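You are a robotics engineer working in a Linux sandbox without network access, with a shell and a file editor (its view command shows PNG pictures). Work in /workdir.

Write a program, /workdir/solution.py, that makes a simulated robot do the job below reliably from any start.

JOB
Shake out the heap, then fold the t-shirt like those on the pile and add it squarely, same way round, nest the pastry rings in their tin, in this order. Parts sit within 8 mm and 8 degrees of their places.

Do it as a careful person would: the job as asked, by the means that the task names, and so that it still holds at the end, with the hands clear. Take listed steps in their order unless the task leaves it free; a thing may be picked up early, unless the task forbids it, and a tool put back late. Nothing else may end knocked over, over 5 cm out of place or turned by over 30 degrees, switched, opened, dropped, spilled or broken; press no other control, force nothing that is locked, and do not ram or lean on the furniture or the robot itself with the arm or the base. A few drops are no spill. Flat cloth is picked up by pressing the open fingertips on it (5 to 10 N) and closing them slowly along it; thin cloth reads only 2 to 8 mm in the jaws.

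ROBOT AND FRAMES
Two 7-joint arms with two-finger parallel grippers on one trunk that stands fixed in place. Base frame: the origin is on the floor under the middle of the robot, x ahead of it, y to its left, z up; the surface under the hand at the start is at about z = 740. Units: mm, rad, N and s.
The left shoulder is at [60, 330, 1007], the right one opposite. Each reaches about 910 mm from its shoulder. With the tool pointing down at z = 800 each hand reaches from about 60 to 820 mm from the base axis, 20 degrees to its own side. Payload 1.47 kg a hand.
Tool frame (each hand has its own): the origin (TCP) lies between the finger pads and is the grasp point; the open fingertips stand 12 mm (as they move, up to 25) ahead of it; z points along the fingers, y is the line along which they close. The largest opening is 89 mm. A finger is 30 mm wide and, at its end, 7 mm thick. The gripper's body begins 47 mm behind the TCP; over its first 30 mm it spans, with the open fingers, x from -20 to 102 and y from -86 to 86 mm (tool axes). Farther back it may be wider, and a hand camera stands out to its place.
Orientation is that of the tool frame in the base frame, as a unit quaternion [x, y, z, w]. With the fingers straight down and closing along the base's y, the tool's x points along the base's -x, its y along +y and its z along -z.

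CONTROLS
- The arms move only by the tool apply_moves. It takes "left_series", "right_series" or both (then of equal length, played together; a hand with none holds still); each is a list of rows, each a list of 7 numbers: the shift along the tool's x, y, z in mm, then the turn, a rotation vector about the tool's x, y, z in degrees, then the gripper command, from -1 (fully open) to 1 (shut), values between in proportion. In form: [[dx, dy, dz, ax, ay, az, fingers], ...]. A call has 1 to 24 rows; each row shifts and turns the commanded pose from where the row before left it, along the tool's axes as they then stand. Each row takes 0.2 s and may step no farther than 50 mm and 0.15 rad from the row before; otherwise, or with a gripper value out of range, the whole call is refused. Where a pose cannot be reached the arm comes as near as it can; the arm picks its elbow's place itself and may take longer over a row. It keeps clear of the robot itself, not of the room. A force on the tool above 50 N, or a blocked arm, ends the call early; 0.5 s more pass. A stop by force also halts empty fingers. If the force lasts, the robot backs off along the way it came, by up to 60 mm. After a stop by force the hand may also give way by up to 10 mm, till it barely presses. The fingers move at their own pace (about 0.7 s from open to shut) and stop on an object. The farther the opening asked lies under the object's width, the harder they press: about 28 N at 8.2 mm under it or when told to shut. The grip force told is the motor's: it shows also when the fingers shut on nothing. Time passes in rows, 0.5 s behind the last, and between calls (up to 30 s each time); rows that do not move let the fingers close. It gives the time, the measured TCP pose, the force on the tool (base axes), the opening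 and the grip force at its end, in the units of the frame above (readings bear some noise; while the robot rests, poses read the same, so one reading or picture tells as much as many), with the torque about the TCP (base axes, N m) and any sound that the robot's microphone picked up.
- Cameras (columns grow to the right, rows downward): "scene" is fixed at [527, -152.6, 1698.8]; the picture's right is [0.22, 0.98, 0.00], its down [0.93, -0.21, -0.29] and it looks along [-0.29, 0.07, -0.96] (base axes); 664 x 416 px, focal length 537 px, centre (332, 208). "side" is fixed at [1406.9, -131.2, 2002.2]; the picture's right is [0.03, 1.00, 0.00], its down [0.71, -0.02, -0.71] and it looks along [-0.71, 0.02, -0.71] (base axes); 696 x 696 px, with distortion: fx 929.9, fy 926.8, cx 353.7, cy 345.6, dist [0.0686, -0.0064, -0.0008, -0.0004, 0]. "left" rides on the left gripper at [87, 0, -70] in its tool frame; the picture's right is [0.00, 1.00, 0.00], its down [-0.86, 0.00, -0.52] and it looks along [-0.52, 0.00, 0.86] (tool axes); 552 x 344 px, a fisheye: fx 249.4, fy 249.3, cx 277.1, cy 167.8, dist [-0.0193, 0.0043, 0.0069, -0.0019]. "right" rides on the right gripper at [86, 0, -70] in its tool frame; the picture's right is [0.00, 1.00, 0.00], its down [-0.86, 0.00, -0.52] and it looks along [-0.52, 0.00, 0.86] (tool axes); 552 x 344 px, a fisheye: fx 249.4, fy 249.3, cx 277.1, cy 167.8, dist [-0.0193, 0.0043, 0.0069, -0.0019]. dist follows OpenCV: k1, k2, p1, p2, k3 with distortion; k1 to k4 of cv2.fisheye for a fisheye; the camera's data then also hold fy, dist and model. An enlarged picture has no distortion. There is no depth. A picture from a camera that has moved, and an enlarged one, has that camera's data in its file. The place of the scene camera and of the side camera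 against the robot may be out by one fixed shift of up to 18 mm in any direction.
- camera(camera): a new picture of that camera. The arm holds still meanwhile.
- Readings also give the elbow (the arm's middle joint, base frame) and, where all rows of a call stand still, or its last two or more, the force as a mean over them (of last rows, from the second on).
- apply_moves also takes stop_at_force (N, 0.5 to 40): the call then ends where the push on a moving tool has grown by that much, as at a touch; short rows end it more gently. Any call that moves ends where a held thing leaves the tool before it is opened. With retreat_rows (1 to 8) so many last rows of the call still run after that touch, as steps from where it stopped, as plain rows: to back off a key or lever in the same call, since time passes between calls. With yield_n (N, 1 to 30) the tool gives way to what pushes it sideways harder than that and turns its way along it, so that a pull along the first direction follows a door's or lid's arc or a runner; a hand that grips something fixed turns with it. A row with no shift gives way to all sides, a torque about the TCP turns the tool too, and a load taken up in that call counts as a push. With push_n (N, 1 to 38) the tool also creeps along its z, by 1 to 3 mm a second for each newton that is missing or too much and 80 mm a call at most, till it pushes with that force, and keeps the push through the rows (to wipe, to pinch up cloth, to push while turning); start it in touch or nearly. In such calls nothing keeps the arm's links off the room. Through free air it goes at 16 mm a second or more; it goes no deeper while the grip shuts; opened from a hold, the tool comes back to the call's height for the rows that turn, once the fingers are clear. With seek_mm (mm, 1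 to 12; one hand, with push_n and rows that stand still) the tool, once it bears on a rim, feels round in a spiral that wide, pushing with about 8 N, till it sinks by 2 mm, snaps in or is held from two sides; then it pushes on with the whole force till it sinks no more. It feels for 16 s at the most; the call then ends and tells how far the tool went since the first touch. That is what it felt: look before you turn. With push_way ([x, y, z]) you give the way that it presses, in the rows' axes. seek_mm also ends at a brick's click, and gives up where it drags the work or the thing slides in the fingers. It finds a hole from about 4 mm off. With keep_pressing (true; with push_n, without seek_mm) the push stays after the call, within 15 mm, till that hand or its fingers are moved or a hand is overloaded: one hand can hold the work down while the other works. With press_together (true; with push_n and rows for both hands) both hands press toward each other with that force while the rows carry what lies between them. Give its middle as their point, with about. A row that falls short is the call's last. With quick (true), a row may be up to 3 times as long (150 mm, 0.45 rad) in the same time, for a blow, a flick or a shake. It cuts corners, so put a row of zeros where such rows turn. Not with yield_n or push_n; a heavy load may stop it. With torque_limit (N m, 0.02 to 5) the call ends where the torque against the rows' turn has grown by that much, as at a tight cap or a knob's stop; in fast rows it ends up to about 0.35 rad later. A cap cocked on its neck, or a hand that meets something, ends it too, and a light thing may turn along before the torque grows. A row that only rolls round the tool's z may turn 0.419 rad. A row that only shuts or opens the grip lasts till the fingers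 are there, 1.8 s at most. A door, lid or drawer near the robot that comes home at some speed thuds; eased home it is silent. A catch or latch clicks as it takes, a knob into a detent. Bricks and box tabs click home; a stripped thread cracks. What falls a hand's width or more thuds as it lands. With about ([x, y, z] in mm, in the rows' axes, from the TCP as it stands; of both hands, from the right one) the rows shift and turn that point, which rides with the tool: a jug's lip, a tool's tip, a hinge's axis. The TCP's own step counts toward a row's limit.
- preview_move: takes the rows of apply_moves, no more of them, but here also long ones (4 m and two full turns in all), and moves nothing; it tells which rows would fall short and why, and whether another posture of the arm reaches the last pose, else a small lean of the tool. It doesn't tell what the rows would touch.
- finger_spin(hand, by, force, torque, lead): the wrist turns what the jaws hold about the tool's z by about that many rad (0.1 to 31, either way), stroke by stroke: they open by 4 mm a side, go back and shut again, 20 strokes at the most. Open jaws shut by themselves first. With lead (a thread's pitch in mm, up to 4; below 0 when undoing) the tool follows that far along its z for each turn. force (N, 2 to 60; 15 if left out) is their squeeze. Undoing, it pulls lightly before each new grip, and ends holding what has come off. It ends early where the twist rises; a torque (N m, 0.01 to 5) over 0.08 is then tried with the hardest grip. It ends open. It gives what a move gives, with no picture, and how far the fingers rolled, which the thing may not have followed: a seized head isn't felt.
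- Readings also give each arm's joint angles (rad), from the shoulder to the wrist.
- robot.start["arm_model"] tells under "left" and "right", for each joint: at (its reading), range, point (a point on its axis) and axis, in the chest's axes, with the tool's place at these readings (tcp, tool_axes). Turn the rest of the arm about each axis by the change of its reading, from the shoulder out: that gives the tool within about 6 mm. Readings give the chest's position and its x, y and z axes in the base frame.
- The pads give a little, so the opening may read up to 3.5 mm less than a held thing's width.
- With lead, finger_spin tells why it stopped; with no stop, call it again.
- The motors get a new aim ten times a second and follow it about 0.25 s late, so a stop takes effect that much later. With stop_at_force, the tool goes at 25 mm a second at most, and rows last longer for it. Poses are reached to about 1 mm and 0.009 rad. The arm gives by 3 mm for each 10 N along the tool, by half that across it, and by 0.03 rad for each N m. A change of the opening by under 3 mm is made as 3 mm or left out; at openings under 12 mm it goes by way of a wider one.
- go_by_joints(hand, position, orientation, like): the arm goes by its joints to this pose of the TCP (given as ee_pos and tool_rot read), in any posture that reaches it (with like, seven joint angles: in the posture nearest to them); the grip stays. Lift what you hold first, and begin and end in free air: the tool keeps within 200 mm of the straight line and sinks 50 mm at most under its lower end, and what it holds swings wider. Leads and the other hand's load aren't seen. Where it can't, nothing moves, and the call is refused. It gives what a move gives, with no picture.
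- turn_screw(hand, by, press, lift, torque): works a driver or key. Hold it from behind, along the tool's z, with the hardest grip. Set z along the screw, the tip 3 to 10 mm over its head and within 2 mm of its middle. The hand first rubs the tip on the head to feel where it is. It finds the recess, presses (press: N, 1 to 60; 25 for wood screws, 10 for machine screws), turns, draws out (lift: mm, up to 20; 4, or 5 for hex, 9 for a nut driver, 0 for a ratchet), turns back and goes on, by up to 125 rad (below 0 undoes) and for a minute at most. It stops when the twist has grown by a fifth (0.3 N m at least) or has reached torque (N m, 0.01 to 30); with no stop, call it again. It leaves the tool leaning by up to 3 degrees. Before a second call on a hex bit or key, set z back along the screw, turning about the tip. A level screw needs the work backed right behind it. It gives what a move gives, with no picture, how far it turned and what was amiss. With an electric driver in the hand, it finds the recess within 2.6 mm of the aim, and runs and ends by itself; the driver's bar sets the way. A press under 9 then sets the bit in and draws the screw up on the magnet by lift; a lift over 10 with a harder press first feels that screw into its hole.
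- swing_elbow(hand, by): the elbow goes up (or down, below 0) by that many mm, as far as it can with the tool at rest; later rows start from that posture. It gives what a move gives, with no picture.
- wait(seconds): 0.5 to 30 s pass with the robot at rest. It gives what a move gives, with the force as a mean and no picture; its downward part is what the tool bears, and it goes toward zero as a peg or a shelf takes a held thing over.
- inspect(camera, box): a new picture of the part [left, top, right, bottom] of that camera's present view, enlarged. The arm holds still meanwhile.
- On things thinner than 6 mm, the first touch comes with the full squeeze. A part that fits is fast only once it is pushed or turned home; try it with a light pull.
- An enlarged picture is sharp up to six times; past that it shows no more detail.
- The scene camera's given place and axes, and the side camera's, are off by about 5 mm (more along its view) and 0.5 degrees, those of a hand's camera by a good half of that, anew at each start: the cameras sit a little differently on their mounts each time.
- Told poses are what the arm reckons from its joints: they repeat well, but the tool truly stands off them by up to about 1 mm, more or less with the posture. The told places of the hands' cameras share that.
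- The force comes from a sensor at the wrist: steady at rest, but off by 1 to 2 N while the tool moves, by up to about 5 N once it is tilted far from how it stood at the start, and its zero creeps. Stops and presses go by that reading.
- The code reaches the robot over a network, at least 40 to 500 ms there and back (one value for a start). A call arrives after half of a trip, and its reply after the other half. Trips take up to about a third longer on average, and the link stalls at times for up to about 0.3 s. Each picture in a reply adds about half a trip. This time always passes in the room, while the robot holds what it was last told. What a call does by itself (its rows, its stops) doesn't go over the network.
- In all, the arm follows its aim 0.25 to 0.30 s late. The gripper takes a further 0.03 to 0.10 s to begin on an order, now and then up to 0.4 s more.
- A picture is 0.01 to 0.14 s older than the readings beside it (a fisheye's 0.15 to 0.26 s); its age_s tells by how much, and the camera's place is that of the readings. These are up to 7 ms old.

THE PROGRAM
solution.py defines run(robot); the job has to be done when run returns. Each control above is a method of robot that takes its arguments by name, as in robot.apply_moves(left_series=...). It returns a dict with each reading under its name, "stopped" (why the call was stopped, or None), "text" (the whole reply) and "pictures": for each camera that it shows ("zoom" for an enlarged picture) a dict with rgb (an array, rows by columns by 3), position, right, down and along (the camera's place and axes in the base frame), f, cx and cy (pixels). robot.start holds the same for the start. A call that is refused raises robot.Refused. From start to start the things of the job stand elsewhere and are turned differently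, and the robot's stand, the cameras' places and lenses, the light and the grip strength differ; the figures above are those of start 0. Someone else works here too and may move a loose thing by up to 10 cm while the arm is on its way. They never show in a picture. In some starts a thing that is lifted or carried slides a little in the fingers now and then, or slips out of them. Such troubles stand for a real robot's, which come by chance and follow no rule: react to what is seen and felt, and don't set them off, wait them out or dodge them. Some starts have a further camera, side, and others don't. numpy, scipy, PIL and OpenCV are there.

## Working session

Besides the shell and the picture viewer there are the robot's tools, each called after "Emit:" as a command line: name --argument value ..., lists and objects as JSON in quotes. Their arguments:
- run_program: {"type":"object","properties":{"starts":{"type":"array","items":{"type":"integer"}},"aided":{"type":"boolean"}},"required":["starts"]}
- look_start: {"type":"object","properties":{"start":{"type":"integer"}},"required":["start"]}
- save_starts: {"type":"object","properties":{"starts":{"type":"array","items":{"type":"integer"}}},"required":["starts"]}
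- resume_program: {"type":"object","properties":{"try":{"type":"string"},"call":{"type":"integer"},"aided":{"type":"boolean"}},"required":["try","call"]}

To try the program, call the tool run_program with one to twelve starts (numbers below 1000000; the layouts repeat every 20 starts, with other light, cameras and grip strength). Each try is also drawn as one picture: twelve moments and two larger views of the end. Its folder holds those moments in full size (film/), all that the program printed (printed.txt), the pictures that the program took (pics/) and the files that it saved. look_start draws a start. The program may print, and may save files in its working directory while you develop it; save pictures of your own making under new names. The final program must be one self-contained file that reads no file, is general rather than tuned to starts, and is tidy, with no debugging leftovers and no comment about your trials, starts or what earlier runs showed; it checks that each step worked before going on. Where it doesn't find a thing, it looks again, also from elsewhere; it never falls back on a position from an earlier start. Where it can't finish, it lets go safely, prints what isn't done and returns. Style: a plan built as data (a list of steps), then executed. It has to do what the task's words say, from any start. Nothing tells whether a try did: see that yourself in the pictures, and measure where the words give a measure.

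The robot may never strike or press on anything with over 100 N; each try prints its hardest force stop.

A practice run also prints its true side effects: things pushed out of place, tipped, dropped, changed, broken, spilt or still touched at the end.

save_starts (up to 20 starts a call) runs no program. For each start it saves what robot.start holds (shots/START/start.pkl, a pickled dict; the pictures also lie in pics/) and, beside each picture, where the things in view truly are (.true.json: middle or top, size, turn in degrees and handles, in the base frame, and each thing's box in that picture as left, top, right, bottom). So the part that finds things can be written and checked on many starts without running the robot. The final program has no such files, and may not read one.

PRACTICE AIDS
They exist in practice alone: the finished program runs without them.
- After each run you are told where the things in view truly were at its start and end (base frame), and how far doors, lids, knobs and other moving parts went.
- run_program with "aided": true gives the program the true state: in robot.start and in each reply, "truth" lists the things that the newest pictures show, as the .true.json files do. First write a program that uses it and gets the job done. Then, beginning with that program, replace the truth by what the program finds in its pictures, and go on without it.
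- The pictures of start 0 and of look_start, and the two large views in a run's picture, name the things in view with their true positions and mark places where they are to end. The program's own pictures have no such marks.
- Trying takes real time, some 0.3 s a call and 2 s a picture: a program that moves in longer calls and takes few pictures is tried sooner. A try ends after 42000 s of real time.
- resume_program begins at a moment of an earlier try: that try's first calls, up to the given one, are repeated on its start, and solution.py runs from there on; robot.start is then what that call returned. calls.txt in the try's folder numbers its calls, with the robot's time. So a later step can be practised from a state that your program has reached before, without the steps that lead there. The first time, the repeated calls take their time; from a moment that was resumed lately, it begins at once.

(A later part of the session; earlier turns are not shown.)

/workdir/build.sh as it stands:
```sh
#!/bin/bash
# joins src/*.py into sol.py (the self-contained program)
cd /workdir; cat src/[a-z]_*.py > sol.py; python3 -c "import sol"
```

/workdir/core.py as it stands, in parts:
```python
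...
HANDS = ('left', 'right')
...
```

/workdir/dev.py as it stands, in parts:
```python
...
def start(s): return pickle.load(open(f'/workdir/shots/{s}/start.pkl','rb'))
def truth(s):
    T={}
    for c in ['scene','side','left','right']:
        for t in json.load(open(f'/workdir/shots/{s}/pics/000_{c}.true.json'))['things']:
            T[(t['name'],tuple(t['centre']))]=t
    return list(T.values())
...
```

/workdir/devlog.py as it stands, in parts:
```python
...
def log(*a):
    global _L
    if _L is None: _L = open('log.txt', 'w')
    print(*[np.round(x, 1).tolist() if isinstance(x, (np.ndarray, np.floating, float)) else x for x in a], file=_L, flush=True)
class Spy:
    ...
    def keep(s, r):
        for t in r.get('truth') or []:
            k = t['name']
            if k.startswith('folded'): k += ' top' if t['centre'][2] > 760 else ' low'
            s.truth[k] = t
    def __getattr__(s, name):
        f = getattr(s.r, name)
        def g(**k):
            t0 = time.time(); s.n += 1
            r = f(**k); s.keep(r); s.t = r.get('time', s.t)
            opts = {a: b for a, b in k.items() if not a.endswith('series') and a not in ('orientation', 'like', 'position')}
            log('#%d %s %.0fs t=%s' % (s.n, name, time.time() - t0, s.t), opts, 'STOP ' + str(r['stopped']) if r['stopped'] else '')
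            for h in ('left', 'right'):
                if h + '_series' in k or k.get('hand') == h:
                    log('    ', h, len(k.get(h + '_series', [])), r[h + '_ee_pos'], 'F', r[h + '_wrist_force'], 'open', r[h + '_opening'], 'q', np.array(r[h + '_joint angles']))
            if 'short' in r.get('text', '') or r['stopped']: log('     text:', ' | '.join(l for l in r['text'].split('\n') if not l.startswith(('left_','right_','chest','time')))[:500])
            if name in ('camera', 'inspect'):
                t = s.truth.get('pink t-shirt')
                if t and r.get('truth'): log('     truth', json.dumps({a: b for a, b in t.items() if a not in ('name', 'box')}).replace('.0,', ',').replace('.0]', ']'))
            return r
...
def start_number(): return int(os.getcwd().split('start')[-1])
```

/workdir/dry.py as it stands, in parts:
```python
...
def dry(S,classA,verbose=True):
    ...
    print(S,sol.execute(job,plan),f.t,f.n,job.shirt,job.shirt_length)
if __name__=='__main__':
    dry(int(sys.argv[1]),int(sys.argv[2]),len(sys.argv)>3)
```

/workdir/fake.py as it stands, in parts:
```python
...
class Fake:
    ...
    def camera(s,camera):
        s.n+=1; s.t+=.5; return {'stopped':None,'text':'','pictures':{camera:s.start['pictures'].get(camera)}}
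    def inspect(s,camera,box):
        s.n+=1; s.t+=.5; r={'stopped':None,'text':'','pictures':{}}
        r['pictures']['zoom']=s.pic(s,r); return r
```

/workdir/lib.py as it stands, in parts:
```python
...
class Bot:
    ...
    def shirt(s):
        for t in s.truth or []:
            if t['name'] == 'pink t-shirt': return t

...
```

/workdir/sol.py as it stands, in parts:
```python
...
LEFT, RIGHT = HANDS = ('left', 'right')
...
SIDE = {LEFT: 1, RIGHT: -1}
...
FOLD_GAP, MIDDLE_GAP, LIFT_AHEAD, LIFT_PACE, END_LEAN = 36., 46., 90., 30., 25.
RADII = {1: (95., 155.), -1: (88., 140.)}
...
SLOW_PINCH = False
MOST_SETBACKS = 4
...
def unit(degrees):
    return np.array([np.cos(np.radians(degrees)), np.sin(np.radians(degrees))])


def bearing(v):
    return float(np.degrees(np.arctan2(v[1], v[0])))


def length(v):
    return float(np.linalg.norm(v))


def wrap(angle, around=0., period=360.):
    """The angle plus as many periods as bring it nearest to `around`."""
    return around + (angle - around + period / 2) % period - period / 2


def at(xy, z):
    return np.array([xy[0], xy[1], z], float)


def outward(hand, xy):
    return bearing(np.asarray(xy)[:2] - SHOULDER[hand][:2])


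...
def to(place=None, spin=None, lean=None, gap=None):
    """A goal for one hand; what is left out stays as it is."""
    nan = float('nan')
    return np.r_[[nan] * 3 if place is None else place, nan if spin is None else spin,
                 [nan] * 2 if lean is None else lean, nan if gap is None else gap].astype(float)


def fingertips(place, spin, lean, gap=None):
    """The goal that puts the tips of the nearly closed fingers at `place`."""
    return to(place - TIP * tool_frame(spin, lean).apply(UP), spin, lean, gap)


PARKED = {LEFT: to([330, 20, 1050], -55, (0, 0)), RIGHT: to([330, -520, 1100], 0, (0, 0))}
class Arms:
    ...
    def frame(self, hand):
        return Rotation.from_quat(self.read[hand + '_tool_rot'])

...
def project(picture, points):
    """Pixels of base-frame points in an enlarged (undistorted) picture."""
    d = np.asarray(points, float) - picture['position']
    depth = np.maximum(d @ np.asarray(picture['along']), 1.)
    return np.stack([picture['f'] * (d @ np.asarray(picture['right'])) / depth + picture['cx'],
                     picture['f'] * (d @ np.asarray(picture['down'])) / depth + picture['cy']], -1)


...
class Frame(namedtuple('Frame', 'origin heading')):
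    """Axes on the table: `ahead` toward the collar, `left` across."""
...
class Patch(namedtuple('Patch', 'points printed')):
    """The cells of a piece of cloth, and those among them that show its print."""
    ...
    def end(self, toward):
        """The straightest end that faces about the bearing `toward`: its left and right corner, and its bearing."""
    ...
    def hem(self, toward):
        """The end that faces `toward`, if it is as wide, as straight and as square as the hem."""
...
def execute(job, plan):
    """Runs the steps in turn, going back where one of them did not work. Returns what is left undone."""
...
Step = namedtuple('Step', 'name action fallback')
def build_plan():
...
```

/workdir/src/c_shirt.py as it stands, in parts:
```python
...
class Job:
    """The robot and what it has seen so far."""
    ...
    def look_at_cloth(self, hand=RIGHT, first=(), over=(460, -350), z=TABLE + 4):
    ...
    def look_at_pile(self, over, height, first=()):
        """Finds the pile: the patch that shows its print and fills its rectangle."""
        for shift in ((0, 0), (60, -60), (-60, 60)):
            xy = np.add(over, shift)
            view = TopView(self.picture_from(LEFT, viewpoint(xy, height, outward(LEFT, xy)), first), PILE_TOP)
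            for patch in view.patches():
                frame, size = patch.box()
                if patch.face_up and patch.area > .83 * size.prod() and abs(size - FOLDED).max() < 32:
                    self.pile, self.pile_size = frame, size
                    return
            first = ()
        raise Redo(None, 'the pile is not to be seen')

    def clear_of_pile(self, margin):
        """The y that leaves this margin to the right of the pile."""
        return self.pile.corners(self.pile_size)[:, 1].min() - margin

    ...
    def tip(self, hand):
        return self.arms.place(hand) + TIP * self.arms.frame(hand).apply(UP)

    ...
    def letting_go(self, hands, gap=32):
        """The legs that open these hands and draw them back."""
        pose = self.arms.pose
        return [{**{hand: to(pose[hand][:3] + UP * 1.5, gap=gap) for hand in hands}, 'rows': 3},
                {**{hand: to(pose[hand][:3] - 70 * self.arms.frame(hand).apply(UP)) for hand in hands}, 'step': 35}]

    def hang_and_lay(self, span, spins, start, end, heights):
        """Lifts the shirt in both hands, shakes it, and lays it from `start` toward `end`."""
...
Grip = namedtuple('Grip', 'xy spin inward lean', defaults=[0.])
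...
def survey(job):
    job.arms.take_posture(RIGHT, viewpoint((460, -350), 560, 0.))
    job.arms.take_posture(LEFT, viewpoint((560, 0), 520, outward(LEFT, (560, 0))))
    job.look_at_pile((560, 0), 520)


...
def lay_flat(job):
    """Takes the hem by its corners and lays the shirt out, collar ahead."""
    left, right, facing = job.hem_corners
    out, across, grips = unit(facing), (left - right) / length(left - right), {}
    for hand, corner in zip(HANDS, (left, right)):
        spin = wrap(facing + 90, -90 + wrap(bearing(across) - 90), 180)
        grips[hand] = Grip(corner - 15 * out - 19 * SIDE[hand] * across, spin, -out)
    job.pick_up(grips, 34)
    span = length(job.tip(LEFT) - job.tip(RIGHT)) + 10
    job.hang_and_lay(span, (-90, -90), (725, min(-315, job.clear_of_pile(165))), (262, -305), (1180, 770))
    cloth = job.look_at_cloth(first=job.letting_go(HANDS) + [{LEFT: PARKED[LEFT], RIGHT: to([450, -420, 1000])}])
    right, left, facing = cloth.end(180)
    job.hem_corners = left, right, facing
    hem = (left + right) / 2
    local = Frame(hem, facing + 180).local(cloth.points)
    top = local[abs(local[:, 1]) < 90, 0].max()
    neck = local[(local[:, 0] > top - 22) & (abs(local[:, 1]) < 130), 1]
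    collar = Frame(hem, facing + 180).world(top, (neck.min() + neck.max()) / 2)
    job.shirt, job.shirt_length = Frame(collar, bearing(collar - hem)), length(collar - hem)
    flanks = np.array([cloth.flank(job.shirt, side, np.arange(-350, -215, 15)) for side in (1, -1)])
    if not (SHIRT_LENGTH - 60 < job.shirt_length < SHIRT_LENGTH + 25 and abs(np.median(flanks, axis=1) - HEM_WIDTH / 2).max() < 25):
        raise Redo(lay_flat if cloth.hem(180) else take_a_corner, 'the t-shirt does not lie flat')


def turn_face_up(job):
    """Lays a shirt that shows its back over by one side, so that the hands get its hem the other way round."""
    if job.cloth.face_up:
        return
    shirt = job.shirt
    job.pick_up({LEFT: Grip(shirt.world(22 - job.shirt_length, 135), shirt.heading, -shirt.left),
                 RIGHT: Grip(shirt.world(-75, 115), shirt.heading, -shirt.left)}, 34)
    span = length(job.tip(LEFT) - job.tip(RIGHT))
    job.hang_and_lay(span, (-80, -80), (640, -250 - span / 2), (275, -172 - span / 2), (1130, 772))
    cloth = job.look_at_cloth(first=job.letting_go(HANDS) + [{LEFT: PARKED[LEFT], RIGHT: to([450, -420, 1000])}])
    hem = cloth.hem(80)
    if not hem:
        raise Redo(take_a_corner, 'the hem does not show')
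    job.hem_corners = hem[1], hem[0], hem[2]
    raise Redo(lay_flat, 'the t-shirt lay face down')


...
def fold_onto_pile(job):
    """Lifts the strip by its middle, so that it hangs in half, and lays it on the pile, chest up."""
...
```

```bash
cd /workdir; python3 - <<'E'
p='src/c_shirt.py'; s=open(p).read()
old=s[s.index("    out, across, grips = unit(facing)"):s.index("    cloth = job.look_at_cloth(first=job.letting_go(HANDS) + [{LEFT: PARKED[LEFT], RIGHT: to([450, -420, 1000])}])\n    right, left")]
new='''    out, across, grips = unit(facing), (left - right) / length(left - right), {}
    turn = wrap(90 - bearing(across))
    for hand, corner in zip(HANDS, (left, right)):
        spin = wrap(facing + 90, outward(hand, corner) - 45 - turn / 2, 180)
        grips[hand] = Grip(corner - 15 * out - 19 * SIDE[hand] * across, spin, -out)
    job.pick_up(grips, 34)
    span = length(job.tip(LEFT) - job.tip(RIGHT)) + 10
    job.hang_and_lay(span, [wrap(90, grips[hand].spin + turn, 180) for hand in HANDS],
                     (725, min(-315, job.clear_of_pile(165))), (262, -305), (1180, 770))
'''
s=s.replace(old,new)
s=s.replace("job.hang_and_lay(span, (-80, -80), (640, -250 - span / 2), (275, -172 - span / 2), (1130, 772))",
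"job.hang_and_lay(span, (-90, -90), (640, min(-164, job.clear_of_pile(34)) - span / 2), (268, -160 - span / 2), (1130, 772))")
s=s.replace("hem = cloth.hem(80)","hem = cloth.hem(88)")
open(p,'w').write(s)
E
./build.sh; python3 dry.py 12 1 v | sed -n 37,50p
cat > wrap010k.py <<'E'
import sys; sys.path.insert(0,'/workdir')
import numpy as np, pickle, cv2
import sol, devlog
from devlog import log
from sol import *
def run(robot):
    spy=devlog.Spy(robot); job=Job(spy); a=job.arms
    survey(job); log('pile',job.pile.origin,job.pile.heading,job.pile_size)
    print(np.round(job.pile.origin),round(job.pile.heading,1),np.round(job.pile_size))
    job.shirt=Frame(np.array([672.,-292.]),0.); job.shirt_length=424.
    g=np.stack(np.meshgrid(np.arange(248,672,2.),np.arange(-384,-200,2.)),-1).reshape(-1,2)
    job.cloth=Patch(g,g[:0])
    def pick_up(grips,gap,hover=8):
        job.go({h:fingertips(at(g.xy,895),g.spin,g.lean*unit(g.spin),gap) for h,g in grips.items()})
        rows={h+'_series':[[*a.frame(h).inv().apply([0,0,-155.]),0,0,0,0]] for h in HANDS}
        r=spy.preview_move(**rows); log(r['text']); print(r['text'][:200])
        job.go({h:to(gap=0) for h in HANDS})
    job.pick_up=pick_up
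    go=job.go
    def go2(*legs,**o):
        for leg in legs:
            for h in HANDS:
                if h in leg and leg[h][2]<915 and leg[h][1]<-170 and leg[h][0]<560 and job.stage==0: leg[h][2]=915
        try: go(*legs,**o)
        except Stopped as e: print('stopped',e,spy.n)
    job.stage=0; job.go=go2
    fold_onto_pile(job)
E
cp wrap010k.py solution.py; sed -i 's/def g(\*\*k):/def g(**k):\n            if name == "preview_move": return f(**k)/' devlog.py; python3 -c "import solution"
```

```text
   36 inspect 0 [330, 20, 1050] [406, -350, 1203] [32, 89]  81
   37 apply_moves 6 [267, -169, 772] [601, -177, 772] [34, 34]  83
   38 apply_moves 13 [268, -169, 772] [602, -177, 772] [3, 3] push 87
   39 apply_moves 21 [642, -164, 1130] [638, -498, 1130] [3, 3]  92
   40 apply_moves 11 [270, -163, 772] [266, -491, 772] [3, 3]  95
   41 apply_moves 13 [330, 20, 1050] [406, -350, 1203] [32, 89]  98
   42 inspect 0 [330, 20, 1050] [406, -350, 1203] [32, 89]  99
turn it face up: the t-shirt lay face down
   43 apply_moves 8 [559, -173, 772] [281, -177, 772] [34, 34]  101
   44 apply_moves 13 [558, -173, 772] [283, -177, 772] [3, 3] push 104
   45 apply_moves 21 [728, -172, 1180] [722, -458, 1180] [3, 3]  109
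  call 46 reach right 0 2.09 (array([ 609., -454., 1080.]), array([-0.22,  0.31, -0.  ,  1.32,  0.  ,  1.51, -1.79]))
   46 apply_moves 14 [265, -165, 770] [259, -445, 770] [3, 3]  113
   47 apply_moves 13 [330, 20, 1050] [406, -350, 1203] [32, 89]  116
```

Emit:
run_program --starts '[1,5,7,12,13,18,0]' --aided true

```text
start 1: the program ran to its end; ended at 33 s after 18 calls; force stops 0; side effects: none; picture: runs/010_start1/film.png
truly, at the start (base frame, mm): pink t-shirt middle [494.0, -325.0, 775.0], its own corners (two of the hem, then the upper outer ends) [[428.0, -321.0, 741.0], [486.0, -320.0, 741.0], [528.0, -420.0, 741.0], [439.0, -247.0, 746.0]], the middle of its top edge [580.0, -326.0, 750.0], 19% lying open; ring tin middle [489.0, 75.0, 751.0], turned -102.0 degrees; largest pastry ring middle [373.0, 73.0, 756.0], turned -108.0 degrees; large pastry ring middle [325.0, -51.0, 756.0], turned -74.0 degrees; medium pastry ring middle [263.0, 26.0, 756.0], turned -89.0 degrees; small pastry ring middle [404.0, 158.0, 756.0], turned -69.0 degrees; smallest pastry ring middle [326.0, 161.0, 756.0], turned -56.0 degrees; folded pink t-shirt middle [686.0, -41.0, 771.0], turned -92.0 degrees; folded pink t-shirt middle [684.0, -40.0, 750.0], turned -95.0 degrees
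truly, at the end (base frame, mm): pink t-shirt middle [494.0, -325.0, 775.0], its own corners (two of the hem, then the upper outer ends) [[428.0, -321.0, 741.0], [486.0, -320.0, 741.0], [528.0, -420.0, 741.0], [439.0, -247.0, 746.0]], the middle of its top edge [580.0, -326.0, 750.0], 19% lying open; ring tin middle [489.0, 75.0, 751.0], turned -102.0 degrees; largest pastry ring middle [373.0, 73.0, 756.0], turned -108.0 degrees; large pastry ring middle [325.0, -51.0, 756.0], turned -74.0 degrees; medium pastry ring middle [263.0, 26.0, 756.0], turned -89.0 degrees; small pastry ring middle [404.0, 158.0, 756.0], turned -69.0 degrees; smallest pastry ring middle [326.0, 161.0, 756.0], turned -56.0 degrees; folded pink t-shirt middle [686.0, -41.0, 771.0], turned -92.0 degrees; folded pink t-shirt middle [684.0, -40.0, 750.0], turned -95.0 degrees; espresso cup middle [353.0, -638.0, 764.0], turned 90.0 degrees; white truffle middle [283.0, -615.0, 753.0], turned -90.0 degrees; mini tartlet middle [283.0, -688.0, 751.0], turned -90.0 degrees; mini canele middle [355.0, -725.0, 756.0], turned -90.0 degrees; pistachio cake middle [283.0, -765.0, 749.0], turned -90.0 degrees; mousse glass middle [355.0, -800.0, 763.0], turned -90.0 degrees
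[680. -42.] -2.4 [223. 180.]
every row is in reach

start 5: the program ran to its end; ended at 36 s after 18 calls; force stops 0; side effects: none; picture: runs/010_start5/film.png
truly, at the start (base frame, mm): pink t-shirt middle [494.0, -325.0, 775.0], its own corners (two of the hem, then the upper outer ends) [[428.0, -321.0, 741.0], [486.0, -320.0, 741.0], [529.0, -419.0, 741.0], [439.0, -247.0, 746.0]], the middle of its top edge [580.0, -325.0, 750.0], 19% lying open; ring tin middle [405.0, -54.0, 751.0], turned -101.0 degrees; largest pastry ring middle [394.0, 68.0, 756.0], turned -108.0 degrees; large pastry ring middle [323.0, -22.0, 756.0], turned -95.0 degrees; medium pastry ring middle [315.0, 64.0, 756.0], turned -54.0 degrees; small pastry ring middle [408.0, 138.0, 756.0], turned -104.0 degrees; smallest pastry ring middle [284.0, 160.0, 756.0], turned -97.0 degrees; espresso cup middle [353.0, -638.0, 764.0], turned 90.0 degrees; white truffle middle [283.0, -615.0, 753.0], turned -90.0 degrees; folded pink t-shirt middle [611.0, -72.0, 771.0], turned -78.0 degrees
truly, at the end (base frame, mm): pink t-shirt middle [494.0, -325.0, 775.0], its own corners (two of the hem, then the upper outer ends) [[428.0, -321.0, 741.0], [486.0, -320.0, 741.0], [529.0, -419.0, 741.0], [439.0, -247.0, 746.0]], the middle of its top edge [580.0, -325.0, 750.0], 19% lying open; ring tin middle [405.0, -54.0, 751.0], turned -101.0 degrees; largest pastry ring middle [394.0, 68.0, 756.0], turned -108.0 degrees; large pastry ring middle [323.0, -22.0, 756.0], turned -95.0 degrees; medium pastry ring middle [315.0, 64.0, 756.0], turned -54.0 degrees; small pastry ring middle [408.0, 138.0, 756.0], turned -104.0 degrees; smallest pastry ring middle [284.0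, 160.0, 756.0], turned -97.0 degrees; folded pink t-shirt middle [611.0, -72.0, 771.0], turned -78.0 degrees; folded pink t-shirt middle [610.0, -62.0, 750.0], turned -81.0 degrees; espresso cup middle [353.0, -638.0, 764.0], turned 90.0 degrees; white truffle middle [283.0, -615.0, 753.0], turned -90.0 degrees; mini tartlet middle [283.0, -688.0, 751.0], turned -90.0 degrees; mini canele middle [355.0, -725.0, 756.0], turned -90.0 degrees; pistachio cake middle [283.0, -765.0, 749.0], turned -90.0 degrees; mousse glass middle [355.0, -800.0, 763.0], turned -90.0 degrees
[604. -66.] 11.6 [217. 182.]
every row is in reach

start 7: the program ran to its end; ended at 34 s after 18 calls; force stops 0; side effects: none; picture: runs/010_start7/film.png
truly, at the start (base frame, mm): pink t-shirt middle [494.0, -325.0, 775.0], its own corners (two of the hem, then the upper outer ends) [[428.0, -321.0, 741.0], [486.0, -320.0, 741.0], [529.0, -419.0, 741.0], [439.0, -247.0, 746.0]], the middle of its top edge [580.0, -325.0, 750.0], 19% lying open; ring tin middle [380.0, -33.0, 751.0], turned -98.0 degrees; largest pastry ring middle [390.0, 78.0, 756.0], turned -76.0 degrees; large pastry ring middle [297.0, -23.0, 756.0], turned -88.0 degrees; medium pastry ring middle [302.0, 57.0, 756.0], turned -101.0 degrees; small pastry ring middle [358.0, 169.0, 756.0], turned -87.0 degrees; smallest pastry ring middle [251.0, 137.0, 756.0], turned -101.0 degrees; folded pink t-shirt middle [608.0, -20.0, 771.0], turned -114.0 degrees; folded pink t-shirt middle [606.0, -10.0, 750.0], turned -116.0 degrees; espresso cup middle [353.0, -638.0, 764.0], turned 90.0 degrees; white truffle middle [283.0, -615.0, 753.0], turned -90.0 degrees
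truly, at the end (base frame, mm): pink t-shirt middle [494.0, -325.0, 775.0], its own corners (two of the hem, then the upper outer ends) [[428.0, -321.0, 741.0], [486.0, -320.0, 741.0], [529.0, -419.0, 741.0], [439.0, -247.0, 746.0]], the middle of its top edge [580.0, -325.0, 750.0], 19% lying open; ring tin middle [380.0, -33.0, 751.0], turned -98.0 degrees; largest pastry ring middle [390.0, 78.0, 756.0], turned -76.0 degrees; large pastry ring middle [297.0, -23.0, 756.0], turned -88.0 degrees; medium pastry ring middle [302.0, 57.0, 756.0], turned -101.0 degrees; small pastry ring middle [358.0, 169.0, 756.0], turned -87.0 degrees; smallest pastry ring middle [251.0, 137.0, 756.0], turned -101.0 degrees; folded pink t-shirt middle [608.0, -20.0, 771.0], turned -114.0 degrees; folded pink t-shirt middle [606.0, -10.0, 750.0], turned -116.0 degrees; espresso cup middle [353.0, -638.0, 764.0], turned 90.0 degrees; white truffle middle [283.0, -615.0, 753.0], turned -90.0 degrees; mini tartlet middle [283.0, -688.0, 751.0], turned -90.0 degrees; mini canele middle [355.0, -725.0, 756.0], turned -90.0 degrees; pistachio cake middle [283.0, -765.0, 749.0], turned -90.0 degrees; mousse glass middle [355.0, -800.0, 763.0], turned -90.0 degrees
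[606. -23.] -23.4 [221. 181.]
every row is in reach

start 12: the program ran to its end; ended at 33 s after 18 calls; force stops 0; side effects: none; picture: runs/010_start12/film.png
truly, at the start (base frame, mm): pink t-shirt middle [486.0, -335.0, 775.0], its own corners (two of the hem, then the upper outer ends) [[552.0, -339.0, 741.0], [494.0, -340.0, 741.0], [451.0, -241.0, 741.0], [541.0, -414.0, 746.0]], the middle of its top edge [400.0, -335.0, 750.0], 19% lying open; ring tin middle [427.0, -44.0, 751.0], turned -120.0 degrees; largest pastry ring middle [483.0, 97.0, 756.0], turned -105.0 degrees; large pastry ring middle [302.0, -33.0, 756.0], turned -91.0 degrees; medium pastry ring middle [360.0, 61.0, 756.0], turned -91.0 degrees; small pastry ring middle [405.0, 166.0, 756.0], turned -90.0 degrees; smallest pastry ring middle [249.0, 1.0, 756.0], turned -86.0 degrees; folded pink t-shirt middle [690.0, 15.0, 771.0], turned -107.0 degrees; folded pink t-shirt middle [688.0, 19.0, 750.0], turned -109.0 degrees
truly, at the end (base frame, mm): pink t-shirt middle [486.0, -335.0, 775.0], its own corners (two of the hem, then the upper outer ends) [[552.0, -339.0, 741.0], [494.0, -340.0, 741.0], [451.0, -241.0, 741.0], [541.0, -414.0, 746.0]], the middle of its top edge [400.0, -335.0, 750.0], 19% lying open; ring tin middle [427.0, -44.0, 751.0], turned -120.0 degrees; largest pastry ring middle [483.0, 97.0, 756.0], turned -105.0 degrees; large pastry ring middle [302.0, -33.0, 756.0], turned -91.0 degrees; medium pastry ring middle [360.0, 61.0, 756.0], turned -91.0 degrees; small pastry ring middle [405.0, 166.0, 756.0], turned -90.0 degrees; smallest pastry ring middle [249.0, 1.0, 756.0], turned -86.0 degrees; folded pink t-shirt middle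 [690.0, 15.0, 771.0], turned -107.0 degrees; folded pink t-shirt middle [688.0, 19.0, 750.0], turned -109.0 degrees; espresso cup middle [353.0, -638.0, 764.0], turned 90.0 degrees; white truffle middle [283.0, -615.0, 753.0], turned -90.0 degrees; mini tartlet middle [283.0, -688.0, 751.0], turned -90.0 degrees; mini canele middle [355.0, -725.0, 756.0], turned -90.0 degrees; pistachio cake middle [283.0, -765.0, 749.0], turned -90.0 degrees; mousse glass middle [355.0, -800.0, 763.0], turned -90.0 degrees
[681.  15.] -15.8 [223. 180.]
every row is in reach

start 13: the program ran to its end; ended at 31 s after 18 calls; force stops 0; side effects: none; picture: runs/010_start13/film.png
truly, at the start (base frame, mm): pink t-shirt middle [486.0, -335.0, 775.0], its own corners (two of the hem, then the upper outer ends) [[552.0, -339.0, 741.0], [494.0, -340.0, 741.0], [451.0, -241.0, 741.0], [541.0, -414.0, 746.0]], the middle of its top edge [400.0, -335.0, 750.0], 19% lying open; ring tin middle [385.0, -50.0, 751.0], turned -83.0 degrees; largest pastry ring middle [372.0, 52.0, 756.0], turned -70.0 degrees; large pastry ring middle [288.0, -25.0, 756.0], turned -95.0 degrees; medium pastry ring middle [269.0, 77.0, 756.0], turned -74.0 degrees; small pastry ring middle [446.0, 115.0, 756.0], turned -81.0 degrees; smallest pastry ring middle [405.0, 161.0, 756.0], turned -64.0 degrees; folded pink t-shirt middle [627.0, 33.0, 771.0], turned -76.0 degrees; folded pink t-shirt middle [626.0, 43.0, 750.0], turned -79.0 degrees
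truly, at the end (base frame, mm): pink t-shirt middle [486.0, -335.0, 775.0], its own corners (two of the hem, then the upper outer ends) [[552.0, -339.0, 741.0], [494.0, -340.0, 741.0], [451.0, -241.0, 741.0], [541.0, -414.0, 746.0]], the middle of its top edge [400.0, -335.0, 750.0], 19% lying open; ring tin middle [385.0, -50.0, 751.0], turned -83.0 degrees; largest pastry ring middle [372.0, 52.0, 756.0], turned -70.0 degrees; large pastry ring middle [288.0, -25.0, 756.0], turned -95.0 degrees; medium pastry ring middle [269.0, 77.0, 756.0], turned -74.0 degrees; small pastry ring middle [446.0, 115.0, 756.0], turned -81.0 degrees; smallest pastry ring middle [405.0, 161.0, 756.0], turned -64.0 degrees; folded pink t-shirt middle [627.0, 33.0, 771.0], turned -76.0 degrees; folded pink t-shirt middle [626.0, 43.0, 750.0], turned -79.0 degrees; espresso cup middle [353.0, -638.0, 764.0], turned 90.0 degrees; white truffle middle [283.0, -615.0, 753.0], turned -90.0 degrees; mini tartlet middle [283.0, -688.0, 751.0], turned -90.0 degrees; mini canele middle [355.0, -725.0, 756.0], turned -90.0 degrees; pistachio cake middle [283.0, -765.0, 749.0], turned -90.0 degrees; mousse glass middle [355.0, -800.0, 763.0], turned -90.0 degrees
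[624.  30.] 15.5 [220. 179.]
every row is in reach

start 18: the program ran to its end; ended at 31 s after 18 calls; force stops 0; side effects: none; picture: runs/010_start18/film.png
truly, at the start (base frame, mm): pink t-shirt middle [494.0, -325.0, 775.0], its own corners (two of the hem, then the upper outer ends) [[428.0, -321.0, 741.0], [486.0, -320.0, 741.0], [528.0, -420.0, 741.0], [439.0, -247.0, 746.0]], the middle of its top edge [580.0, -326.0, 750.0], 19% lying open; ring tin middle [380.0, -46.0, 751.0], turned -82.0 degrees; largest pastry ring middle [385.0, 44.0, 756.0], turned -85.0 degrees; large pastry ring middle [278.0, -79.0, 756.0], turned -106.0 degrees; medium pastry ring middle [286.0, 48.0, 756.0], turned -93.0 degrees; small pastry ring middle [360.0, 108.0, 756.0], turned -97.0 degrees; smallest pastry ring middle [333.0, 160.0, 756.0], turned -101.0 degrees; folded pink t-shirt middle [583.0, 43.0, 771.0], turned -82.0 degrees; folded pink t-shirt middle [583.0, 51.0, 750.0], turned -85.0 degrees
truly, at the end (base frame, mm): pink t-shirt middle [494.0, -325.0, 775.0], its own corners (two of the hem, then the upper outer ends) [[428.0, -321.0, 741.0], [486.0, -320.0, 741.0], [528.0, -420.0, 741.0], [439.0, -247.0, 746.0]], the middle of its top edge [580.0, -326.0, 750.0], 19% lying open; ring tin middle [380.0, -46.0, 751.0], turned -82.0 degrees; largest pastry ring middle [385.0, 44.0, 756.0], turned -85.0 degrees; large pastry ring middle [278.0, -79.0, 756.0], turned -106.0 degrees; medium pastry ring middle [286.0, 48.0, 756.0], turned -93.0 degrees; small pastry ring middle [360.0, 108.0, 756.0], turned -97.0 degrees; smallest pastry ring middle [333.0, 160.0, 756.0], turned -101.0 degrees; folded pink t-shirt middle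 [583.0, 43.0, 771.0], turned -82.0 degrees; folded pink t-shirt middle [583.0, 51.0, 750.0], turned -85.0 degrees; espresso cup middle [353.0, -638.0, 764.0], turned 90.0 degrees; white truffle middle [283.0, -615.0, 753.0], turned -90.0 degrees; mini tartlet middle [283.0, -688.0, 751.0], turned -90.0 degrees; mini canele middle [355.0, -725.0, 756.0], turned -90.0 degrees; pistachio cake middle [283.0, -765.0, 749.0], turned -90.0 degrees; mousse glass middle [355.0, -800.0, 763.0], turned -90.0 degrees
[582.  45.] 8.3 [220. 181.]
every row is in reach

start 0: the program ran to its end; ended at 37 s after 18 calls; force stops 0; side effects: none; picture: runs/010_start0/film.png
truly, at the start (base frame, mm): pink t-shirt middle [494.0, -325.0, 775.0], its own corners (two of the hem, then the upper outer ends) [[428.0, -321.0, 741.0], [486.0, -320.0, 741.0], [529.0, -419.0, 741.0], [439.0, -247.0, 746.0]], the middle of its top edge [580.0, -325.0, 750.0], 19% lying open; ring tin middle [440.0, -21.0, 751.0], turned -74.0 degrees; largest pastry ring middle [464.0, 102.0, 756.0], turned -84.0 degrees; large pastry ring middle [304.0, -40.0, 756.0], turned -67.0 degrees; medium pastry ring middle [263.0, 65.0, 756.0], turned -96.0 degrees; small pastry ring middle [393.0, 164.0, 756.0], turned -84.0 degrees; smallest pastry ring middle [395.0, 75.0, 756.0], turned -80.0 degrees; folded pink t-shirt middle [666.0, 32.0, 771.0], turned -85.0 degrees; folded pink t-shirt middle [666.0, 39.0, 750.0], turned -87.0 degrees; espresso cup middle [353.0, -638.0, 764.0], turned 90.0 degrees; white truffle middle [283.0, -615.0, 753.0], turned -90.0 degrees
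truly, at the end (base frame, mm): pink t-shirt middle [494.0, -325.0, 775.0], its own corners (two of the hem, then the upper outer ends) [[428.0, -321.0, 741.0], [486.0, -320.0, 741.0], [529.0, -419.0, 741.0], [439.0, -247.0, 746.0]], the middle of its top edge [580.0, -325.0, 750.0], 19% lying open; ring tin middle [440.0, -21.0, 751.0], turned -74.0 degrees; largest pastry ring middle [464.0, 102.0, 756.0], turned -84.0 degrees; large pastry ring middle [304.0, -40.0, 756.0], turned -67.0 degrees; medium pastry ring middle [263.0, 65.0, 756.0], turned -96.0 degrees; small pastry ring middle [393.0, 164.0, 756.0], turned -84.0 degrees; smallest pastry ring middle [395.0, 75.0, 756.0], turned -80.0 degrees; folded pink t-shirt middle [666.0, 32.0, 771.0], turned -85.0 degrees; folded pink t-shirt middle [666.0, 39.0, 750.0], turned -87.0 degrees; espresso cup middle [353.0, -638.0, 764.0], turned 90.0 degrees; white truffle middle [283.0, -615.0, 753.0], turned -90.0 degrees; mini tartlet middle [283.0, -688.0, 751.0], turned -90.0 degrees; mini canele middle [355.0, -725.0, 756.0], turned -90.0 degrees; pistachio cake middle [283.0, -765.0, 749.0], turned -90.0 degrees; mousse glass middle [355.0, -800.0, 763.0], turned -90.0 degrees
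[662.  33.] 4.9 [222. 180.]
every row is in reach
```

```bash
cd /workdir; grep -v truth runs/010_start7/log.txt | cut -c1-170 | sed -n 8,60p; cat runs/010_start7/calls.txt | cut -c1-100 | tail -14; ls runs/010_start7/pics | head -20
```

```text
pile [605.6, -22.9] -23.4 [220.8, 181.0]
#5 apply_moves 4s t=10.5 {'quick': True} 
     left 1 [559.8, 5.5, 1067.5] F [-0.4, -0.6, 0.9] open 88.8 q [0.4, 0.1, 0.2, 1.8, -0.0, 0.9, 0.0]
#6 inspect 2s t=10.5 {'camera': 'left', 'box': [147, 3, 407, 263]} 
#7 apply_moves 6s t=13.0 {'quick': True} 
     left 6 [442.3, -166.4, 899.4] F [0.7, 0.2, 0.4] open 88.8 q [0.8, 0.5, 0.1, 1.6, 0.1, 0.9, 2.4]
     right 6 [440.3, -417.0, 914.4] F [0.6, 0.4, 0.5] open 88.8 q [-0.4, -0.2, 0.1, 2.4, 0.2, 1.0, 1.1]
#8 apply_moves 4s t=14.2 {} 
     left 2 [437.9, -219.9, 918.4] F [-0.1, -0.3, -0.4] open 45.6 q [0.9, 0.6, 0.1, 1.4, 0.1, 1.0, 2.5]
     right 2 [439.5, -367.3, 917.8] F [0.1, 0.0, 0.0] open 45.9 q [-0.3, -0.2, 0.1, 2.4, 0.2, 1.0, 1.2]
every row is in reach
#9 apply_moves 5s t=16.1 {} 
     left 1 [440.2, -218.4, 917.7] F [0.0, 0.0, -0.2] open 0.0 q [0.9, 0.6, 0.1, 1.4, 0.1, 1.0, 2.5]
     right 1 [440.4, -367.0, 918.5] F [0.2, 0.1, 0.0] open 0.0 q [-0.3, -0.2, 0.2, 2.4, 0.2, 1.0, 1.2]
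#10 apply_moves 7s t=18.2 {} 
     left 6 [530.2, -216.6, 1043.9] F [0.4, 0.1, -0.5] open 0.0 q [0.8, 0.7, 0.1, 0.9, 0.1, 1.3, 2.4]
     right 6 [529.2, -370.0, 1045.7] F [-0.1, 0.4, 0.2] open 0.0 q [-0.3, -0.0, 0.2, 1.8, 0.2, 1.4, 1.4]
#11 apply_moves 13s t=21.8 {} 
     left 14 [740.5, -0.9, 1021.3] F [0.1, 0.1, -0.1] open 0.0 q [0.4, 0.7, 0.0, 1.0, -0.0, 1.0, 1.6]
     right 14 [684.5, -140.7, 1020.8] F [-0.3, 0.3, 0.5] open 0.0 q [0.0, 0.3, 0.3, 1.7, -0.1, 0.7, 2.4]
#12 apply_moves 9s t=24.1 {} 
     left 7 [629.6, 47.6, 933.9] F [-0.1, 0.4, -0.5] open 0.0 q [0.4, 0.3, 0.0, 1.9, -0.0, 0.5, 1.6]
     right 7 [571.7, -93.8, 933.0] F [-0.4, 0.2, 0.3] open 0.0 q [0.1, 0.1, 0.3, 2.2, -0.1, 0.4, 2.5]
#13 apply_moves 8s t=26.1 {} 
     left 6 [539.7, 86.9, 822.0] F [-0.2, 0.4, -0.6] open 0.0 q [0.5, 0.3, 0.0, 2.4, -0.0, 0.1, 1.6]
     right 6 [482.9, -55.4, 822.9] F [-0.2, -0.1, 0.0] open 0.0 q [0.3, 0.2, 0.2, 2.5, -0.3, 0.0, 2.8]
#14 apply_moves 12s t=30.0 {'quick': True} 
     left 9 [450.3, 199.5, 1000.7] F [0.2, 0.2, -0.3] open 30.3 q [0.4, -0.2, -0.1, 2.2, -0.0, 1.2, 0.3]
     right 9 [451.4, -250.3, 999.7] F [0.2, 0.2, 0.2] open 30.0 q [0.3, -0.3, -0.1, 2.2, -0.0, 1.2, 0.7]
#15 apply_moves 8s t=32.2 {'quick': True} 
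     right 3 [329.8, -519.1, 1099.7] F [0.1, 0.4, 0.1] open 30.0 q [0.1, -0.6, -0.5, 2.1, -0.3, 1.6, -0.3]
#16 apply_moves 4s t=33.4 {'quick': True} 
     left 2 [565.5, 7.5, 1063.7] F [0.2, 0.5, 1.0] open 88.8 q [0.6, 0.1, 0.0, 1.8, -0.0, 0.9, 0.0]
#17 inspect 2s t=33.4 {'camera': 'left', 'box': [147, 3, 407, 263]} 
5 10.5 s apply_moves
6 10.8 s inspect
7 13.0 s apply_moves
8 14.2 s apply_moves
9 14.6 s preview_move
10 16.1 s apply_moves
11 18.2 s apply_moves
12 21.8 s apply_moves
13 24.1 s apply_moves
14 26.1 s apply_moves
15 30.0 s apply_moves
16 32.2 s apply_moves
17 33.4 s apply_moves
18 33.7 s inspect
000_left.json
000_left.png
000_right.json
000_right.png
000_scene.json
000_scene.png
000_side.json
000_side.png
005_zoom.json
005_zoom.png
007_zoom.json
007_zoom.png
023_zoom.json
023_zoom.png
```

```bash
cd /workdir; sed -i 's/view = TopView(self.picture_from(LEFT, viewpoint(xy, height, outward(LEFT, xy)), first), PILE_TOP)/view = TopView(self.picture_from(LEFT, viewpoint(xy, height, outward(LEFT, xy)), first), PILE_TOP - 10)/' src/c_shirt.py; ./build.sh
cat > devwrap.py <<'E'
"""development only: runs sol.py with logging, kept pictures and snapshots"""
import sys, pickle, copy, numpy as np, cv2
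import sol, devlog
from devlog import log
from sol import *
class Enough(Exception): pass
class Keeper(devlog.Spy):
    def __init__(s,robot,cap):
        super().__init__(robot); s.kept=[]; s.tag=''; s.cap=cap; s.watch=()
    def store(s,tag,pic,r):
        p={k:v for k,v in pic.items() if k!='rgb'}; p['jpg']=cv2.imencode('.jpg',pic['rgb'][...,::-1],[1,93])[1].tobytes()
        s.kept.append((tag,p,copy.deepcopy(s.truth),s.n,s.t)); log('   KEEP',len(s.kept)-1,tag)
        pickle.dump(s.kept,open('keep.pkl','wb'))
    def __getattr__(s,name):
        g=super().__getattr__(name)
        def f(**k):
            if s.t>s.cap: raise Enough()
            r=g(**k)
            if name=='inspect': s.store(s.tag,r['pictures']['zoom'],r)
            if name=='camera': s.store(s.tag,r['pictures'][k['camera']],r)
            if name=='apply_moves' and 'push_n' not in k and any(.7<r[h+'_opening']<20 and r[h+'_grasp_force']>5 for h in HANDS):
                for c in s.watch:
                    if c in HANDS: s.camera(camera=c)
                    elif c in s.start['pictures']:
                        p={a:np.array(b) for a,b in s.start['pictures'][c].items() if a in('position','right','down','along','f','cx','cy')}
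                        mid=(np.array(r['left_ee_pos'])+r['right_ee_pos'])/2; mid[2]=(mid[2]+760)/2
                        u=project(p,mid); w=p['f']*260/length(mid-p['position']); h_,w_=s.start['pictures'][c]['rgb'].shape[:2]
                        u=np.clip(u,w+1,[w_-w-1,h_-w-1])
                        s.inspect(camera=c,box=[int(u[0]-w),int(u[1]-w),int(u[0]+w),int(u[1]+w)])
            return r
        return f
def drive(robot,settings={},cap=270,watch={},true_hem=True,plan=None,before=None):
    for k,v in settings.items(): setattr(sol,k,v)
    log('settings',settings)
    spy=Keeper(robot,cap)
    if true_hem:
        orig=Patch.hem
        def hem(self,toward):
            r=orig(self,toward); left,right,facing=self.end(toward)
            H=np.array(spy.truth['pink t-shirt']['own_corners'])[:2,:2]
            ok=all(min(length(c-h) for h in H)<55 for c in (left,right)) and length(left-right)>250
            log('HEM seen',bool(r),'true',ok,left,right,facing)
            if bool(r)!=ok: print('hem seen',bool(r),'true',ok)
            if ok and not r: return left,right,bearing(left-right)-90
            return r if ok else None
        Patch.hem=hem
    job=Job(spy); plan=plan or build_plan()
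    if before: before(job)
    def wrapped(step):
        def act(job):
            spy.tag=step.action.__name__; spy.watch=watch.get(spy.tag,()); log('STEP',spy.tag,'call',spy.n,'t',spy.t)
            try: step.action(job)
            except Redo as e:
                e.step=table.get(e.step); raise
            finally: log('  shirt',None if job.shirt is None else (np.round(job.shirt.origin).tolist(),round(job.shirt.heading,1)),job.shirt_length,'span',job.span)
        return act
    table={s.action:wrapped(s) for s in plan}
    try: print('undone',len(execute(job,[Step(s.name,table[s.action],table.get(s.fallback)) for s in plan])))
    except Enough: print('cap in',spy.tag)
    return job
E
cat > wrap011.py <<'E'
import sys; sys.path.insert(0,'/workdir')
import devwrap, devlog
V={14:dict(),15:dict(SLOW_PINCH=True,LIFT_AHEAD=0.),16:dict(LIFT_AHEAD=150.,MIDDLE_GAP=60.),17:dict(FOLD_GAP=30.,MIDDLE_GAP=36.),
   18:dict(SLOW_PINCH=True,MIDDLE_GAP=60.,LIFT_AHEAD=40.),19:dict(FOLD_GAP=42.,LIFT_AHEAD=40.),20:dict(RADII={1:(120.,175.),-1:(110.,165.)},LIFT_AHEAD=0.)}
def run(robot):
    devwrap.drive(robot,dict(MOST_SETBACKS=3,**V[devlog.start_number()]),cap=265,
                  watch=dict(fold_left=('right','side'),fold_right=('right','side'),fold_onto_pile=('left','side')))
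E
cp wrap011.py solution.py
cat > rv.py <<'E'
"""rv.py out cols size run:idx,idx-idx,tag ... : montage of kept pictures"""
import pickle,sys,cv2,numpy as np
def load(r):
    K=pickle.load(open(f'/workdir/runs/{r}/keep.pkl','rb'))
    for k in K:
        if 'jpg' in k[1]: k[1]['rgb']=cv2.imdecode(np.frombuffer(k[1]['jpg'],np.uint8),1)[...,::-1].copy()
    return K
def mont(ims,cols,size):
    def fit(i):
        s=size/max(i.shape[:2]); i=cv2.resize(i,None,fx=s,fy=s,interpolation=cv2.INTER_AREA if s<1 else cv2.INTER_CUBIC); return i[:size,:size]
    ims=[fit(i) for i in ims]; rows=[]
    for n in range(0,len(ims),cols):
        part=ims[n:n+cols]; row=np.zeros((max(i.shape[0] for i in part),size*cols,3),np.uint8)
        for j,i in enumerate(part): row[:i.shape[0],j*size:j*size+i.shape[1]]=i
        rows.append(row)
    return np.vstack(rows)
def pick(K,idx):
    out=[]
    for i in idx.split(','):
        if i.lstrip('-').isdigit(): out.append(int(i)%len(K))
        elif i[0].isdigit(): a,b=i.split('-'); out+=range(int(a),min(int(b)+1,len(K)))
        else: out+=[n for n,k in enumerate(K) if k[0].startswith(i)]
    return out
if __name__=='__main__':
    ims=[]
    for spec in sys.argv[4:]:
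        r,idx=spec.split(':'); K=load(r)
        for i in pick(K,idx):
            k=K[i]; im=k[1]['rgb'].copy(); cv2.putText(im,f'{r.split("start")[1]}:{i} {k[0][:14]}',(4,24),0,.8,(255,255,0),2); ims.append(im)
    cv2.imwrite(sys.argv[1],mont(ims,int(sys.argv[2]),int(sys.argv[3]))[...,::-1])
E
mkdir -p /tmp/t/x_start14 && cd /tmp/t/x_start14 && cat > t.py <<'E'
import dry, sol, fake, devwrap, numpy as np, solution
# run the wrapper on the fake
ex=sol.execute
def fakeexec(job,plan):
    f=job.arms.robot; old=f.pic
    def pic(s,r):
        r['truth']=[dict(name='pink t-shirt',own_corners=[[560,-220,741],[560,-510,741],[0,0,0],[0,0,0]])]; return old(s,r)
    f.pic=pic; f.start['pictures'].pop('side',None)
    am=f.apply_moves
    def am2(**k):
        r=am(**k); r['left_grasp_force']=r['right_grasp_force']=20; return r
    f.apply_moves=am2
    solution.run(f); return 0
sol.execute=fakeexec
dry.dry(14,0,False)
E
python3 t.py; tail -5 log.txt | cut -c1-200; grep -c KEEP log.txt; grep HEM log.txt
```

```text
  call 34 reach right 0 1.37 (array([ 611., -457., 1082.]), array([-0.23,  0.33, -0.  ,  1.29,  0.  ,  1.52,  1.34]))
undone 0
14 0 141.7 71 None 0.0
     left 2 [577.6, -0.3, 1062.7] F [0.0, 0.0, 0.0] open 88.7 q [0.6, 0.2, 0.0, 1.7, -0.0, 0.9, 0.0]
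#71 inspect 0s t=141.2 {'camera': 'left', 'box': [147, 3, 407, 263]} 
     truth {"own_corners": [[560, -220, 741], [560, -510, 741], [0, 0, 0], [0, 0, 0]]}
   KEEP 18 fold_onto_pile
  shirt ([679.0, -279.0], np.float64(1.9)) 429.7 span 435.0
19
HEM seen False true False [560.0, -300.0] [498.0, -482.0] -18.0
HEM seen True true True [574.0, -208.0] [574.0, -526.0] 0.0
```

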